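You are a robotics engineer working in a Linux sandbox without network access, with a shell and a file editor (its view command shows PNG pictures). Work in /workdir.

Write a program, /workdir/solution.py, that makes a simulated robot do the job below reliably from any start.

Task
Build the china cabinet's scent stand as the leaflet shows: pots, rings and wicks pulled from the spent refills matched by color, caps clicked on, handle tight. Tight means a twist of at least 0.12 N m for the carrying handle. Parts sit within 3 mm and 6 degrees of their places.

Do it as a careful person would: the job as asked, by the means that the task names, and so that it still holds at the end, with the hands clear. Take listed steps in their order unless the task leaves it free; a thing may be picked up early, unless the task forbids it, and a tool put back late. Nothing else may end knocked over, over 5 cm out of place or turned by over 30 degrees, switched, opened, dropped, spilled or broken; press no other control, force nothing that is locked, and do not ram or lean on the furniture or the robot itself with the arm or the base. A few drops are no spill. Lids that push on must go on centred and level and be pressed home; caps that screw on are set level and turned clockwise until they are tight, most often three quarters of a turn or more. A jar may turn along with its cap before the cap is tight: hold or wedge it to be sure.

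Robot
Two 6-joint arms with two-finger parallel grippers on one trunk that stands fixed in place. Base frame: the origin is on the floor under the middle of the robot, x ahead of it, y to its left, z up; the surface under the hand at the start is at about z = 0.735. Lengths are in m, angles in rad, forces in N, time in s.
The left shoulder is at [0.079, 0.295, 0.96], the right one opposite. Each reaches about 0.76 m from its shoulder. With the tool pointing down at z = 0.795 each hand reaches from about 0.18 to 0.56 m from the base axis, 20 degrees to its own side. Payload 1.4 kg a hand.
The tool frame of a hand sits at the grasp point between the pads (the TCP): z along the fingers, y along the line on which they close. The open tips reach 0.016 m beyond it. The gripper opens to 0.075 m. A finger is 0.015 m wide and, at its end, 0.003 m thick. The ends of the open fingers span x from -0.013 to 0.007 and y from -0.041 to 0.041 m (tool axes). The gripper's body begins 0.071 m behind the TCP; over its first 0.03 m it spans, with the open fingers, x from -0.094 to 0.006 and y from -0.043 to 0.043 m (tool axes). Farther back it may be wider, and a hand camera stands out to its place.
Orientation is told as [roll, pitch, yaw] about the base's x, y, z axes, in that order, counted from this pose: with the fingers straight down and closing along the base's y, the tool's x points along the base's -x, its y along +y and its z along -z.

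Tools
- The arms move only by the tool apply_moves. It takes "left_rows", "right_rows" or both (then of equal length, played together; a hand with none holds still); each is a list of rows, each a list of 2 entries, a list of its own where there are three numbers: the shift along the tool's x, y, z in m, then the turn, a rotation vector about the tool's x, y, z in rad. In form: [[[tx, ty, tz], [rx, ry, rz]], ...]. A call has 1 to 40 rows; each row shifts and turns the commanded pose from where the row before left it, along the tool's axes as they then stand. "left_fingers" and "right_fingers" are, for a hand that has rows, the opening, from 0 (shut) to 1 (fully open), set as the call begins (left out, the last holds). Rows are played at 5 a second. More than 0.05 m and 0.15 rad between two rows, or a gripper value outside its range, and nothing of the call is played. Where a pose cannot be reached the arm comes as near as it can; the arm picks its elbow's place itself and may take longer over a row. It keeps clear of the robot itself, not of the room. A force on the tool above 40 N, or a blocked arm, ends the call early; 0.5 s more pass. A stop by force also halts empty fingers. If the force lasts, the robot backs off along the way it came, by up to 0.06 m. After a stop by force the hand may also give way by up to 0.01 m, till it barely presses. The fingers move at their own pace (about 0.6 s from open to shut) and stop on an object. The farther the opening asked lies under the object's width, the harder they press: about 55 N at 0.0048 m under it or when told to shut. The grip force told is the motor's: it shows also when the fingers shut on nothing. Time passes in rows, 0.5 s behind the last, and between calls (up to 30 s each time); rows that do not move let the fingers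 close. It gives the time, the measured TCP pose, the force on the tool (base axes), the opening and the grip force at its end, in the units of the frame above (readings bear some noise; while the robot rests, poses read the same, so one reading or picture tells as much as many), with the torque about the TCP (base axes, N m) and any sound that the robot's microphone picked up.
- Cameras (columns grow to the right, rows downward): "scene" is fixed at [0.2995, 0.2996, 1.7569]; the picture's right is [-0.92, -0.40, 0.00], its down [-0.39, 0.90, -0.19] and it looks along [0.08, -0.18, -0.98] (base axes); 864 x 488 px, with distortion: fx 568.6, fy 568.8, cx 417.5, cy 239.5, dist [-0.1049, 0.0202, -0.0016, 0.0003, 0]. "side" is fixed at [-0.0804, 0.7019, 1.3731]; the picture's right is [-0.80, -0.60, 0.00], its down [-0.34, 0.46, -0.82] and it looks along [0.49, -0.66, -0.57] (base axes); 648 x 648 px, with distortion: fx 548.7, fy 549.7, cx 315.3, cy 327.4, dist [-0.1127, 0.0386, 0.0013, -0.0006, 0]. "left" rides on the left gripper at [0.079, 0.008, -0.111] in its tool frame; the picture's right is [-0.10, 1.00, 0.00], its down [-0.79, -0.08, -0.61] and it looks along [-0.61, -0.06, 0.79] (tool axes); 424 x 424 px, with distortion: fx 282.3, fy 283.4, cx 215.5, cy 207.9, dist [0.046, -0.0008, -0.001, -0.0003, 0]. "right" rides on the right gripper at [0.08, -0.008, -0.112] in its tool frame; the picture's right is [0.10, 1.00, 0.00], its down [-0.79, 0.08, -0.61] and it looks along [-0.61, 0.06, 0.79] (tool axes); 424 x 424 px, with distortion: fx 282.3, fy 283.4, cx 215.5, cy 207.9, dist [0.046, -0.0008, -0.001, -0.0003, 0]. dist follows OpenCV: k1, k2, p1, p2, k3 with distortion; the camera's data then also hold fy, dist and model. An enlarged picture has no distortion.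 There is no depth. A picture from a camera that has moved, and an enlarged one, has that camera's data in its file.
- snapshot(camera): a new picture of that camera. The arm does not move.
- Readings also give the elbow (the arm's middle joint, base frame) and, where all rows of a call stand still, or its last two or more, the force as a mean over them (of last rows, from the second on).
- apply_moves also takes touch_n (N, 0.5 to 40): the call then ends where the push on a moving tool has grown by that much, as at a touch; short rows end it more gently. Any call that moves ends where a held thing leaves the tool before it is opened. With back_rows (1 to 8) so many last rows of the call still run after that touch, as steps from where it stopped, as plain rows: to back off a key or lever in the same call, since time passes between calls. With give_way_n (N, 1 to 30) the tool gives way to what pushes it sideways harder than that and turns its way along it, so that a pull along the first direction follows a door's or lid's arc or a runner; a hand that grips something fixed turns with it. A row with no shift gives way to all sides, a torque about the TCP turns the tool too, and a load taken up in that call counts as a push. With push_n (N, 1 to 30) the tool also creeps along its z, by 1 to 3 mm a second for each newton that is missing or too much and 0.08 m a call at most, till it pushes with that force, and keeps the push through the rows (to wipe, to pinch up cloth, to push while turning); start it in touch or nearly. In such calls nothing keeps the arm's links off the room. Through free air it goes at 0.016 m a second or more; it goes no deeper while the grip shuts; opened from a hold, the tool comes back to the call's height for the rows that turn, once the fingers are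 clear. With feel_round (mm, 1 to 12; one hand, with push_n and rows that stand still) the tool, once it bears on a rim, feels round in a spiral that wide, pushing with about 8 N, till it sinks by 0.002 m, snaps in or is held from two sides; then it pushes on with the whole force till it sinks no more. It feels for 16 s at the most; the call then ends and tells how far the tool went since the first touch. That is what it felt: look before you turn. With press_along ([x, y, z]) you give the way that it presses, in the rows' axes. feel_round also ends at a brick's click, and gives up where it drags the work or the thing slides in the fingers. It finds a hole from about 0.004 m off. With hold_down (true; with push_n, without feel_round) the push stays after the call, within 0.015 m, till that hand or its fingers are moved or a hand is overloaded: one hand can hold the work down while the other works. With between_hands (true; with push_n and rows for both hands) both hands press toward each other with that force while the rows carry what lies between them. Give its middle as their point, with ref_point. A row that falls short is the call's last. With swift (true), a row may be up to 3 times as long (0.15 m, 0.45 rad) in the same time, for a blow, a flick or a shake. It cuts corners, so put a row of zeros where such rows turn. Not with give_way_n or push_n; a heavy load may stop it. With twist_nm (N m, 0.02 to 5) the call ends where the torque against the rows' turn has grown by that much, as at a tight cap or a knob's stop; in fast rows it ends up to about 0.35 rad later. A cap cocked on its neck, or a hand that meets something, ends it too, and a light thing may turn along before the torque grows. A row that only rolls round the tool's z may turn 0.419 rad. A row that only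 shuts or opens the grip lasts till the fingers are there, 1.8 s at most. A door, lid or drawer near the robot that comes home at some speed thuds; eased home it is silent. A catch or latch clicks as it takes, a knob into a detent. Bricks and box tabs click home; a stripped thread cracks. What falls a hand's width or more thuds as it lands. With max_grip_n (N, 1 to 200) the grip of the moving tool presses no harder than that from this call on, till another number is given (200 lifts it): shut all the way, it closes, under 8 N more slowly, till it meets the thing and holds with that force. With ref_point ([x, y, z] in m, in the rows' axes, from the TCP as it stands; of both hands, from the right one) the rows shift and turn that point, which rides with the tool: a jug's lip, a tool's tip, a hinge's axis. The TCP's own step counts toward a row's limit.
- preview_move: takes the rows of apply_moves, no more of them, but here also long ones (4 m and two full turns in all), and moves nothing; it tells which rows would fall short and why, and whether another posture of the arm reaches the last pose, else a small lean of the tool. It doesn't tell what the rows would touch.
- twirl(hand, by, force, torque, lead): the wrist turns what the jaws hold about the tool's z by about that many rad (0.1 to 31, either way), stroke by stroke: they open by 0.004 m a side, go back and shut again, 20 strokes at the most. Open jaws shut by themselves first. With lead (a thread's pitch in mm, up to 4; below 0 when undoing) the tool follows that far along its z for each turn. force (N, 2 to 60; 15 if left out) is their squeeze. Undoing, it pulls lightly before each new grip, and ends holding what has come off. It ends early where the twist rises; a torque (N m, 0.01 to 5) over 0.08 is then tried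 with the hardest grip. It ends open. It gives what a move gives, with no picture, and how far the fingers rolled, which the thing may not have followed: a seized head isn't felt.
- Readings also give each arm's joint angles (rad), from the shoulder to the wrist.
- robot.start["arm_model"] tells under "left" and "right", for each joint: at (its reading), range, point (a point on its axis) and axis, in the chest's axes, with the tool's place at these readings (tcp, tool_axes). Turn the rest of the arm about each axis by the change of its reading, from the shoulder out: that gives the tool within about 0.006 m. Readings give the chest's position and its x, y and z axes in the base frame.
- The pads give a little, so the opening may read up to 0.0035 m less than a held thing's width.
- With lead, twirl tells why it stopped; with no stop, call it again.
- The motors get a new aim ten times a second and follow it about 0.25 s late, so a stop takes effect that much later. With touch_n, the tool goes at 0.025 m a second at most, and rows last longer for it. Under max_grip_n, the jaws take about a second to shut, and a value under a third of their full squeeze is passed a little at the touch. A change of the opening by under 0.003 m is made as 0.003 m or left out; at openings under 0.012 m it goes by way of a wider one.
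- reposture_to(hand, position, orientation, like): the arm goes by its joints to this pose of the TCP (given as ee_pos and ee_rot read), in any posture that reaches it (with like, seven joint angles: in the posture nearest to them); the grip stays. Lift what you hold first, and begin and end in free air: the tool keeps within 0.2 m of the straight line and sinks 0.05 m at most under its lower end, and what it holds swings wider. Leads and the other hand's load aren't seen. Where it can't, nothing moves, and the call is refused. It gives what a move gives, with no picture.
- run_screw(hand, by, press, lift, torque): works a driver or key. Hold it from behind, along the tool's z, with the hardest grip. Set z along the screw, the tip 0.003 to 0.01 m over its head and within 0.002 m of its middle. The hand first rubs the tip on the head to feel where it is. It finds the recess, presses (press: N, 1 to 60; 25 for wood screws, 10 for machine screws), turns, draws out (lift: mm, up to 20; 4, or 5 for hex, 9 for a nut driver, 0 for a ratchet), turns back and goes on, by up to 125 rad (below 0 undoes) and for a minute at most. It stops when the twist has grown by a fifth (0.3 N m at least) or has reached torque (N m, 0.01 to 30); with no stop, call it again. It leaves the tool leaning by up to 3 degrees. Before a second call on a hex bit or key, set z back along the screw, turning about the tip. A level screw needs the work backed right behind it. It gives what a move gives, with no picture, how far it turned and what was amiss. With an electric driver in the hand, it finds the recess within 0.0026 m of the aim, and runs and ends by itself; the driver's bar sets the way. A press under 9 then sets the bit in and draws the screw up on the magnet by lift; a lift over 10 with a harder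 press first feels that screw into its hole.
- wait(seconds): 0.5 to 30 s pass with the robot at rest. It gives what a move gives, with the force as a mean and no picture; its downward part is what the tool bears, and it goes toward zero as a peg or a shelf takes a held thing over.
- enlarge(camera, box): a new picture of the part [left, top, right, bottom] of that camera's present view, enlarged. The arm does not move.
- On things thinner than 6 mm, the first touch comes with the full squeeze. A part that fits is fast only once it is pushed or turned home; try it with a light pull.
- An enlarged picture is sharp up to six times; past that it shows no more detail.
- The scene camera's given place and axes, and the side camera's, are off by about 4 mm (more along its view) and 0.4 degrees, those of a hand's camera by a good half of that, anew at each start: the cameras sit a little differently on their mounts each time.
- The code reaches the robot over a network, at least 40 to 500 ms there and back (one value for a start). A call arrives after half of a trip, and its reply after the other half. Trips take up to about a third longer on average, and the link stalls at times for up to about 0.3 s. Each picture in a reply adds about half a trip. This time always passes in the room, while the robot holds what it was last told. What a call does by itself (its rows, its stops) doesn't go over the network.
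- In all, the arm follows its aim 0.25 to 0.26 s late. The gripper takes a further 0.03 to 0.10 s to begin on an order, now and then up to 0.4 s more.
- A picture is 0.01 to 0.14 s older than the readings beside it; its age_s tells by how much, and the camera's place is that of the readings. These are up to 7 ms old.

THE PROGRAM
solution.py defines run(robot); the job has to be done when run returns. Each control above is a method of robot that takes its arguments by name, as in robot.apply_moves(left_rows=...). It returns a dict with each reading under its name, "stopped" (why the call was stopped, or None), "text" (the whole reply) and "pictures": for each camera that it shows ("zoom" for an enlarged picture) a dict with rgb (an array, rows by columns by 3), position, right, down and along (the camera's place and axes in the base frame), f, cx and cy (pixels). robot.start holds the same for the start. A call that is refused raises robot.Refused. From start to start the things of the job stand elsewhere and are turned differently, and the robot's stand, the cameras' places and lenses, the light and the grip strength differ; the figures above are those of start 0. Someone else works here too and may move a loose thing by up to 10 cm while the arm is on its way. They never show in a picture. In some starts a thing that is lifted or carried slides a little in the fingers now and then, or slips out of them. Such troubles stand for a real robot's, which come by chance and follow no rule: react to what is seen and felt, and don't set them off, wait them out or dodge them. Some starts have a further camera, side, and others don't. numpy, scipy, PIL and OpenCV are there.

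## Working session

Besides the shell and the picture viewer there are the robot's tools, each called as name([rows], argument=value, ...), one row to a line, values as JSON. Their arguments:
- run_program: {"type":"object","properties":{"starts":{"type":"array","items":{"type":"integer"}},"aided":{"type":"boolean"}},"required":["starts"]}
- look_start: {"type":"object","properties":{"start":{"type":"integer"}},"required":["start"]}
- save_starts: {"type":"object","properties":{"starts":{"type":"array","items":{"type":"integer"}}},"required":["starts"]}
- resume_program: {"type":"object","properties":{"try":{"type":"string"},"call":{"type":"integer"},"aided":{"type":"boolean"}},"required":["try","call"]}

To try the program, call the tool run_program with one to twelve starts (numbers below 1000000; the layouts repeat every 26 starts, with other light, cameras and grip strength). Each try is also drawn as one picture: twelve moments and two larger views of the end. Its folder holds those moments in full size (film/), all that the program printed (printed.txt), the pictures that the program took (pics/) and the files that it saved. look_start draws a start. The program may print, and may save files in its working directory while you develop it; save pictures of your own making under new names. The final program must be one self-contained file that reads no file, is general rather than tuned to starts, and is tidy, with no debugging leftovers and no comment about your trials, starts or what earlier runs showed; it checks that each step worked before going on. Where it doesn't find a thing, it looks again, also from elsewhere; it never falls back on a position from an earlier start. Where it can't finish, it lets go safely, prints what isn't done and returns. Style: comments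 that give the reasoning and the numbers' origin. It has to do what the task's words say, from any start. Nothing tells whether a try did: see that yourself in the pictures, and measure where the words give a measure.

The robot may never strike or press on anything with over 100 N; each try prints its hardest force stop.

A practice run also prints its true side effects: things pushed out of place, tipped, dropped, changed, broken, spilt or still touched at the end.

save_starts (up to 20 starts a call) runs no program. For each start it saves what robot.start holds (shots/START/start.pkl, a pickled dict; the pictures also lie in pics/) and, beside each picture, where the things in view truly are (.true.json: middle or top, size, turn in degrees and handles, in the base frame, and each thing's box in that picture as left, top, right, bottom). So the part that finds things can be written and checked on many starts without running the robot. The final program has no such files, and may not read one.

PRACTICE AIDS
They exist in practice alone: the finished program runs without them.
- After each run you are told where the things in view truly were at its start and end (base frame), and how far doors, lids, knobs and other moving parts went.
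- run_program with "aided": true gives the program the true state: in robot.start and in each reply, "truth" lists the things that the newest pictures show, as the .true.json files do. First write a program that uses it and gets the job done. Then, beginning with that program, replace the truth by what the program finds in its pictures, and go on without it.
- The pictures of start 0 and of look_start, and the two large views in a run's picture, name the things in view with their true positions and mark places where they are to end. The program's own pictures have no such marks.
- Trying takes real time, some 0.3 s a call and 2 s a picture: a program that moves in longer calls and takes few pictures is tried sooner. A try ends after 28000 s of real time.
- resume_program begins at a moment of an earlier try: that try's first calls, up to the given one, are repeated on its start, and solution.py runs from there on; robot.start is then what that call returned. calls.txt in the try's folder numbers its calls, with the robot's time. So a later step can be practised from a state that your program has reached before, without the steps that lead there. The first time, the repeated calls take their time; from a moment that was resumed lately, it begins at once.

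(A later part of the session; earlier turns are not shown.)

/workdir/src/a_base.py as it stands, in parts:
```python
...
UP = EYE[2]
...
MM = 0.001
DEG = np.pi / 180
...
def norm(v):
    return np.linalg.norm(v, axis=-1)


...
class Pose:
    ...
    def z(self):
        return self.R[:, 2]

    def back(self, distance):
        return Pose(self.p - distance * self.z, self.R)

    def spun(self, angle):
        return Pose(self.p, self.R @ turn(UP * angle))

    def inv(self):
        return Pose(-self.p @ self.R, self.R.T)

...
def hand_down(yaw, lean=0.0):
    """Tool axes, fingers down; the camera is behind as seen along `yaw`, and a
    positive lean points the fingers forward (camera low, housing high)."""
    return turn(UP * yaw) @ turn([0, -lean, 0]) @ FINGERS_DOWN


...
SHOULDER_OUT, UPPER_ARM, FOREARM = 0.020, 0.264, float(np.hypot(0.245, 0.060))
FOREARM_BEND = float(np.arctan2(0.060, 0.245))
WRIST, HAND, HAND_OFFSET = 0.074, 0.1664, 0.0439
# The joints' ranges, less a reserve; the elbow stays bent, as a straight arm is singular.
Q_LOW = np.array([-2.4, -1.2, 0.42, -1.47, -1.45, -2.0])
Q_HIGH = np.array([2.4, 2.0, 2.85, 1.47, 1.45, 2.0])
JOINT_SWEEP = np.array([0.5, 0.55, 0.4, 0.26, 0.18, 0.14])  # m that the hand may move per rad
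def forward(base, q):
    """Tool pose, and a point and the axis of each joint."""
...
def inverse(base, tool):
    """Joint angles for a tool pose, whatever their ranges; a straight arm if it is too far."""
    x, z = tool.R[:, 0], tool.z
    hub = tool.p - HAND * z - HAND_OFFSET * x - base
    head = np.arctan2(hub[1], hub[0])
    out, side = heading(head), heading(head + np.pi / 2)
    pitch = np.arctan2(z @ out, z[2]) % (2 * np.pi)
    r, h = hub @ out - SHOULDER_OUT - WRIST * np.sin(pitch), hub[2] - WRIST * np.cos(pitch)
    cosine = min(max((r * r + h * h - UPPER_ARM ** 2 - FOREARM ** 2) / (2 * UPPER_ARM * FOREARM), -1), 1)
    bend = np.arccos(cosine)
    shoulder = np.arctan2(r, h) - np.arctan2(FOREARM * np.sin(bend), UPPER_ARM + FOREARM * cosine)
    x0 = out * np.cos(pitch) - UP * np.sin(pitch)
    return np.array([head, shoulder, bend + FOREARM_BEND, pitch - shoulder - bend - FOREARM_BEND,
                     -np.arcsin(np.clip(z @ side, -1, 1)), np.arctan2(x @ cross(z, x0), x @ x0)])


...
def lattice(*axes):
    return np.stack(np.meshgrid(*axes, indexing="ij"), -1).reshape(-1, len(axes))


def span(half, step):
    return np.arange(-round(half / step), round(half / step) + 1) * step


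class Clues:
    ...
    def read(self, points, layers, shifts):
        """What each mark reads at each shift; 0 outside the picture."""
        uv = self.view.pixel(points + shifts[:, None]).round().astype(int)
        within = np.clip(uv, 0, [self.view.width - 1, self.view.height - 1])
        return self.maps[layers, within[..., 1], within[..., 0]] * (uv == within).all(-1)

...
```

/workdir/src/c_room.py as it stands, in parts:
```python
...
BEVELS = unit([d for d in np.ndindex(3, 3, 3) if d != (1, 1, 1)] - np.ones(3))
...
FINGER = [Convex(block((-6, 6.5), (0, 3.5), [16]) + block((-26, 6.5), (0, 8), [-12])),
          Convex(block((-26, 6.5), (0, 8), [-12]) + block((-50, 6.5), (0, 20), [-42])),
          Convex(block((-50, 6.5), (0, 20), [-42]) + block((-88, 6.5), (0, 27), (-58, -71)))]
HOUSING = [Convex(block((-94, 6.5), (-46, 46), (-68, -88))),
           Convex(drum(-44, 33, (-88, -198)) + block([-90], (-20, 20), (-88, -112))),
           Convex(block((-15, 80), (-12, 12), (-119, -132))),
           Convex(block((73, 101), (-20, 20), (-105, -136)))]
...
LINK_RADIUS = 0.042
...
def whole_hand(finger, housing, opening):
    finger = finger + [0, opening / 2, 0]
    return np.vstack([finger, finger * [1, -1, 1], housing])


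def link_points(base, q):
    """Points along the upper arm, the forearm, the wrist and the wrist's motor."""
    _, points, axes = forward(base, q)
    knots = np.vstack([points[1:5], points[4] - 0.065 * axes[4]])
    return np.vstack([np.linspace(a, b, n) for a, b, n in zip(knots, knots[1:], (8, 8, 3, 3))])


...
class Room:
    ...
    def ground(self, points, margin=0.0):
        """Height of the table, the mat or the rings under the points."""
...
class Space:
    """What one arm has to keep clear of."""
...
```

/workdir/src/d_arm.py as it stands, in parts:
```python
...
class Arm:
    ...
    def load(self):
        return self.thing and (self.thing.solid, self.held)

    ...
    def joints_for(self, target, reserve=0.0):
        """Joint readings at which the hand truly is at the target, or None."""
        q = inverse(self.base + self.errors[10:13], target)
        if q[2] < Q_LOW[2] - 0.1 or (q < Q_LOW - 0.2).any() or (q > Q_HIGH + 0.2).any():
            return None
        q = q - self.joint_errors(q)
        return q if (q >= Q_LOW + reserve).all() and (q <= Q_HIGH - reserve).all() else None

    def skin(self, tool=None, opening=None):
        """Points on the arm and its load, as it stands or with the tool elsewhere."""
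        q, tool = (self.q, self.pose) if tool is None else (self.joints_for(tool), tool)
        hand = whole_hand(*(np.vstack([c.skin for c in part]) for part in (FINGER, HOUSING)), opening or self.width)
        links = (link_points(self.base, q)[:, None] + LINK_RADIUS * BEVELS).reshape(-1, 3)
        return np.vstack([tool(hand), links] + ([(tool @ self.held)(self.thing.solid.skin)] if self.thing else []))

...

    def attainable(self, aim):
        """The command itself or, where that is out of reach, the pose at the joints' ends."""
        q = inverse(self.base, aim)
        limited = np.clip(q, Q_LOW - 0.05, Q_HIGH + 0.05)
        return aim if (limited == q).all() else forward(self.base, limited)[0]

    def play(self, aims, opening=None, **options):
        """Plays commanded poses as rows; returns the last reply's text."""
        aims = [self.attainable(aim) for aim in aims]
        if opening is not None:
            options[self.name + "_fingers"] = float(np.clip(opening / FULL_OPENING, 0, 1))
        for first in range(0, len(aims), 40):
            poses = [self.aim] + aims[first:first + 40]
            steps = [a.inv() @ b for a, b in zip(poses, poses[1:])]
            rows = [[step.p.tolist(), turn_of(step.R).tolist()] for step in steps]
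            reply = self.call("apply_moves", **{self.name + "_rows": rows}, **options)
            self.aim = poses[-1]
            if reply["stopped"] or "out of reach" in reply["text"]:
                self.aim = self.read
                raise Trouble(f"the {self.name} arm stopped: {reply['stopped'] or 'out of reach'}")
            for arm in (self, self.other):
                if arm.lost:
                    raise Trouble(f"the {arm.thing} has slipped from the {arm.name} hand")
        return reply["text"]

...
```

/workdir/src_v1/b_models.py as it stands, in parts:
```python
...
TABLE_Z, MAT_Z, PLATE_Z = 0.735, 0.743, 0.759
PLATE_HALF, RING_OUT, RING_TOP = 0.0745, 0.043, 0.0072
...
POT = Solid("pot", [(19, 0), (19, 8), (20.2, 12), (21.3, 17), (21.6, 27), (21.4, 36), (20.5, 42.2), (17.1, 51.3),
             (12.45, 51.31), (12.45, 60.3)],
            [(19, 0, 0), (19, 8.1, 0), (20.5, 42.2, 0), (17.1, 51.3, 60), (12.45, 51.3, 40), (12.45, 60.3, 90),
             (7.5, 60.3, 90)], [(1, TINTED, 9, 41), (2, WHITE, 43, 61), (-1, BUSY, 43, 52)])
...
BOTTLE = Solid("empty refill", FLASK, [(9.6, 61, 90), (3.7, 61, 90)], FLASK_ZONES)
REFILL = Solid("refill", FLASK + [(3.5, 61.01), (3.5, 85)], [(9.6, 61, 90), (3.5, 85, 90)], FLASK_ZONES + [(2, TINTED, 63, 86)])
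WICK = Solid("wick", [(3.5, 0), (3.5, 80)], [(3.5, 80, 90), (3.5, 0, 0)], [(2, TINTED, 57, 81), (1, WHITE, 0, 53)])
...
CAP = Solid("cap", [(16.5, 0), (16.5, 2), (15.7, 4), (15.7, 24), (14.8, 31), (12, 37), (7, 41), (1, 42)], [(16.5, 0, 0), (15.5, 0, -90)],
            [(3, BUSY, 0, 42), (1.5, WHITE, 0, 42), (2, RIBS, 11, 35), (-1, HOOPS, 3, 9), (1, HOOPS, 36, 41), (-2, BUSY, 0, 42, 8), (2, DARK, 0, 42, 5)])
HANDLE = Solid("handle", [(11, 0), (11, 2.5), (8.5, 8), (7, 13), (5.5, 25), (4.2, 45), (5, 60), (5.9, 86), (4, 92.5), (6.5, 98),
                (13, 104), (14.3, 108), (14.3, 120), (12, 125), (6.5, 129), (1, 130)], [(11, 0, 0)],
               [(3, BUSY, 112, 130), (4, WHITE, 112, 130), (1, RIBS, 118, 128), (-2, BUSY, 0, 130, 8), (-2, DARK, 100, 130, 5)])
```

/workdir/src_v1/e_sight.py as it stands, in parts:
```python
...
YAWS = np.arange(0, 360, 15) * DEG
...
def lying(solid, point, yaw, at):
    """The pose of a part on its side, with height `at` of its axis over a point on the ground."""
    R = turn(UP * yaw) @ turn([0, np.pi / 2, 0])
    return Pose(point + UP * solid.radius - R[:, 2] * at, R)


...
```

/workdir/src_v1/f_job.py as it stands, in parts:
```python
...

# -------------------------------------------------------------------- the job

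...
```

```bash
cd /workdir && python3 - <<'E'
s=open('src/a_base.py').read()
s=s.replace('''whatever their ranges; a straight arm if it is too far."""''','''whatever their ranges; an all but straight arm if it is too far."""''')
s=s.replace('''/ (2 * UPPER_ARM * FOREARM), -1), 1)
''','''/ (2 * UPPER_ARM * FOREARM), -1), np.cos(LEAST_BEND))
''')
s=s.replace("WRIST, HAND, HAND_OFFSET = 0.074, 0.1664, 0.0439\n# The joints' ranges, less a reserve; the elbow stays bent, as a straight arm is singular.\n","WRIST, HAND, HAND_OFFSET = 0.074, 0.1664, 0.0439\n# The joints' ranges, less a reserve; the elbow stays bent, as a straight arm is singular.\nLEAST_BEND = 0.14\n")
open('src/a_base.py','w').write(s)
s=open('src/d_arm.py').read()
s=s.replace("if q[2] < Q_LOW[2] - 0.1 or (q < Q_LOW - 0.2).any()","if q[2] < FOREARM_BEND + 1.01 * LEAST_BEND or (q < Q_LOW - 0.2).any()")
s=s.replace('''    def attainable(self, aim):
        """The command itself or, where that is out of reach, the pose at the joints' ends."""
        q = inverse(self.base, aim)
        limited = np.clip(q, Q_LOW - 0.05, Q_HIGH + 0.05)
        return aim if (limited == q).all() else forward(self.base, limited)[0]

''','')
s=s.replace('''        """Plays commanded poses as rows; returns the last reply's text."""
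        aims = [self.attainable(aim) for aim in aims]
''','''        """Plays commanded poses as rows, as far as the joints go; returns the last reply's text."""
        aims = [forward(self.base, np.clip(inverse(self.base, aim), Q_LOW - 0.05, Q_HIGH + 0.05))[0] for aim in aims]
''')
s=s.replace('''    def skin(self, tool=None, opening=None):
        """Points on the arm and its load, as it stands or with the tool elsewhere."""
        q, tool = (self.q, self.pose) if tool is None else (self.joints_for(tool), tool)
        hand = whole_hand(*(np.vstack([c.skin for c in part]) for part in (FINGER, HOUSING)), opening or self.width)
        links = (link_points(self.base, q)[:, None] + LINK_RADIUS * BEVELS).reshape(-1, 3)
''','''    def skin(self):
        """Points on the arm and its load."""
        tool = self.pose
        hand = whole_hand(*(np.vstack([c.skin for c in part]) for part in (FINGER, HOUSING)), self.width)
        links = (link_points(self.base, self.q)[:, None] + LINK_RADIUS * BEVELS).reshape(-1, 3)
''')
open('src/d_arm.py','w').write(s)

s=open('src/f_job.py').read()
i=s.index('# -------------------------------------------------------------------- the job')
open('src/f_job.py','w').write(s[i:])
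E
cat > src/f_a_plan.py <<'E'


# ------------------------------------------------------------------- planning

# Where along its axis a part is taken, how wide it is there, and how much wider the fingers open.
GRIPS = {POT: (0.033, 0.043, 0.018), REFILL: (0.080, 0.007, 0.020), WICK: (0.075, 0.007, 0.020),
         BOTTLE: (0.064, 0.019, 0.018), CAP: (0.021, 0.0315, 0.018), HANDLE: (0.114, 0.0286, 0.020)}
# How far over its seat a part meets the ring, mouth, neck or stud, and from where it is lined up.
ENTRY = {POT: (RING_TOP, 0.03), WICK: (0.052, 0.065), REFILL: (0, 0.065), BOTTLE: (0, 0.03), CAP: (0.009, 0.045),
         HANDLE: (0.008, 0.03)}
STAND_OFF = 0.055  # the hand looks from this far before it goes in, and leaves as far
LIFT = 0.04
SPINS = np.arange(0, 360, 12) * DEG
LEANS = np.array([0, 10, 20, 27, 33, 39, 45, 52, -12, -25, -40]) * DEG  # beyond 52 the camera meets the table
NOTHING = (np.inf, None)

# One move of a thing: an arm takes it with `grip` (the tool in the thing's frame) and carries
# it until the tool is at `rest`, or to its seat if that is None. `cost` covers all from there on.
Way = namedtuple("Way", "cost arm grip rest")


def grip_pose(solid, lean, upright=True):
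    """A lean about the closing line keeps the pads flat on the part. On a lying part the hand
    stays far enough back for the fingertips to clear the ground."""
    return Pose(UP * GRIPS[solid][0], hand_down(0, lean)).back(0 if upright else max(0.023 - solid.radius, 0))


def widths_for(solid, grip):
    """The most that the jaws can have between them, and their opening for that. A cap is 15 mm
    longer across its corners than it is wide."""
    width = GRIPS[solid][1] + min(0.03 * abs(grip.R[2, 1]), 0.015)
    return width, width + GRIPS[solid][2]


def cheapest(options, surcharge, least=0.0):
    """The best of (cost, item) pairs, once a surcharge is added that is slow to work out.
    The search ends when no surcharge above `least` could do better."""
    best = NOTHING
    for cost, item in sorted(options, key=lambda option: option[0]):
        if cost + least >= best[0]:
            break
        more, result = surcharge(item)
        if cost + more < best[0]:
            best = cost + more, result
    return best


def narrowness(gap):
    return np.inf if gap < 2 * MM else 2 * (max(0.013 - gap, 0) / 0.01) ** 2


def best_tool(space, options, stations):
    """The best of (cost, tool pose) pairs. stations(tool) lists the (tool, opening, load)
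    that the hand passes through for it; all have to be within reach and clear."""
    reachable = []
    for cost, tool in options:
        slant = abs(tool.R[2, 1])  # fingers that close on a slant roll a lying thing away
        if slant < 0.3 and tool.z[2] < -0.3 and space.arm.joints_for(tool, 0.02) is not None:
            postures = [space.arm.joints_for(station[0], 0.02) for station in stations(tool)]
            if all(q is not None for q in postures):
                reachable.append((cost + 6 * slant ** 2 + max(map(awkwardness, postures)), (tool, postures)))

    def surcharge(item):
        gap = Space.FAR
        for q, station in zip(item[1], stations(item[0])):
            gap = min(gap, space.gap(q, *station, grazing=4))
            if narrowness(gap) == np.inf:
                break
        return narrowness(gap), item[0]

    return cheapest(reachable, surcharge, 0.1)


def plan_pick(space, options, opening):
    return best_tool(space, options, lambda tool: [(tool.back(d), opening, None) for d in (0, 0.02, STAND_OFF)]
                     + [(tool + UP * LIFT, opening, None)])


def plan_place(space, options, solid, held, hover=0.03):
    width = widths_for(solid, held.inv())[0]
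    return best_tool(space, options, lambda tool: [(tool.back(d), width + 0.013, None) for d in (0, 0.02, STAND_OFF)]
                     + [(tool + UP * hover, width, (solid, held))])


def round_axis(pose, grip, spins=SPINS):
    """A grip on a turned part, from every side."""
    return [(0, pose.spun(spin) @ grip) for spin in spins]


class Planner:
    """Works out, backward from its seat, the moves that bring a thing there: it may have
    to be stood up first, and before that to be laid where and how a hand can stand it up."""

    def __init__(self, room, arms, thing):
        self.room, self.thing, self.solid = room, thing, thing.solid
        self.spaces = {arm: Space(room, arm, [thing], other=False) for arm in arms}

    def spots(self, arm):
        """Places on the mat that are clear of everything, each with its cost for an arm."""
        others = np.vstack([t.pose(t.solid.skin[::4]) for t in self.room.things if t is not self.thing])
        spots = self.room.mat(lattice(span(0.12, 0.03), span(0.36, 0.03), [0]))
        spots = spots[self.room.ground(spots, 0.03) == MAT_Z]
        clear, far = cdist(spots[:, :2], others[:, :2]).min(1), norm((spots - arm.base)[:, :2])
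        costs = 10 * np.maximum(0.08 - clear, 0) + 3 * np.abs(far - 0.42)
        return [(cost, tuple(spot)) for cost, spot in zip(costs, spots)
                if cdist([spot[:2]], others[:, :2]).min() > 0.04 and norm((spot - arm.base)[:2]) < 0.62]

    def take(self, pose, ways):
        """The best of the ways for the thing at a pose, with the tool's pose for the grasp."""
        spins = SPINS
        if pose.z[2] < 0.9:
            spins = np.arctan2(pose.R[2, 1], pose.R[2, 0]) + np.array([-12, 0, 12, 168, 180, 192]) * DEG

        def surcharge(way):
            cost, tool = plan_pick(self.spaces[way.arm], round_axis(pose, way.grip, spins), widths_for(self.solid, way.grip)[1])
            return cost, (way, tool)

        return cheapest([(way.cost, way) for way in ways], surcharge, 0.2)

    def seating(self, seat, grips, without):
        ways = []
        for arm in self.spaces:
            space = Space(self.room, arm, [self.thing, *without], other=False)
            for cost, grip in grips:
                more, _ = plan_place(space, round_axis(seat, grip), self.solid, grip.inv(), ENTRY[self.solid][1])
                ways.append(Way(cost + more, arm, grip, None))
        return [way for way in ways if way.cost < np.inf]

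    def standing(self, later):
        """Ways to stand the thing where one of the later ways can take it. A lying thing is
        taken with the hand leaning one way, and set down with the hand leaning the other."""
        onward = cache(lambda spot: self.take(Pose(spot), later)[0])
        least, ways = min((way.cost for way in later), default=np.inf), []
        for arm, space in self.spaces.items():
            for lean in (10, 27, 42) if self.thing.upright else (46, 52, -40):
                grip = grip_pose(self.solid, lean * DEG, self.thing.upright)

                def surcharge(spot):
                    cost, tool = plan_place(space, round_axis(Pose(spot), grip), self.solid, grip.inv())
                    return cost + (onward(spot) if tool else 0), tool

                cost, rest = cheapest(self.spots(arm), surcharge, least + 1)
                ways.append(Way(cost, arm, grip, rest))
        return [way for way in ways if way.cost < np.inf]

    def laying(self, later):
        """The best way to lay a lying thing where a later way can take it or, failing that, just
        nearer. A cap is so nearly a ball that the jaws hold it at any angle to its axis; that lets
        the arm take it from its own side, at full stretch."""
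        solid, height = self.solid, GRIPS[self.solid][0]
        yaw = np.arctan2(*self.thing.pose.z[[1, 0]])
        point = self.thing.pose(UP * height)
        pose = lying(solid, point - UP * solid.radius, yaw, height)
        least = min((way.cost for way in later), default=0)
        onward = cache(lambda spot, i: min(self.take(lying(solid, spot, YAWS[i], height), later)[0] - least, 5))
        grasps = []
        for (arm, space), askew in product(self.spaces.items(), YAWS if solid is CAP else (0, np.pi)):
            tools = [(100 * more, Pose(point, hand_down(yaw + askew, lean * DEG)).back(max(0.0215 - solid.radius, 0) + more))
                     for lean in (10, 24, 32, 38, 43, 47, 50) for more in (0, 0.004)]
            cost, tool = plan_pick(space, tools, widths_for(solid, pose.inv() @ tools[0][1])[1])
            grasps.append((cost + 2 * min(abs(np.sin(askew)), 0.6), (arm, tool)))  # square on, the hold is surest

        def surcharge(grasp):
            arm, tool = grasp
            grip = pose.inv() @ tool

            def there(place):
                spot, i = place
                rest = lying(solid, spot, YAWS[i], height) @ grip
                cost = plan_place(self.spaces[arm], [(0, rest)], solid, grip.inv())[0]
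                return cost + (onward(spot, i) if cost < np.inf else 0), rest

            cost, rest = cheapest([(cost, (spot, i)) for cost, spot in self.spots(arm) for i in range(len(YAWS))], there, 1.5)
            return cost, (Way(cost, arm, grip, rest), tool)

        return cheapest(grasps, surcharge, 2.5)


def plan_move(planners, seat, grips, without):
    """The first move on the best route for any of the planners' things, as (thing, way, tool).
    A route with a move more is preferred to one that is very tight."""
    ways, best = {}, NOTHING
    for stage in range(3):
        for planner in planners:
            thing = planner.thing
            if stage == 0:
                ways[thing] = planner.seating(seat, grips(thing.upright), without)
            elif stage == 1 and thing.solid is not WICK:
                ways[thing] = planner.standing(planner.seating(seat, grips(True), without))
            if stage < 2:
                cost, plan = planner.take(thing.pose, ways[thing])
                cost -= min((way.cost for way in ways[thing]), default=0)
            else:
                cost, plan = NOTHING if thing.upright else planner.laying(ways[thing])
            if plan and cost + 2.5 * stage < best[0]:
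                best = cost + 2.5 * stage, (thing, *plan)
        if best[0] < 2.5 * (stage + 1):
            break
    return best[1]
E
mv src/f_job.py src/g_job.py; mv src/f_a_plan.py src/f_plan.py; sed -i 's/\[a-f\]_/[a-g]_/' dev/b.sh dev/mock.py dev/ov.py; grep -n "a-f" dev/*.py | head
```

```text
(no output)
```

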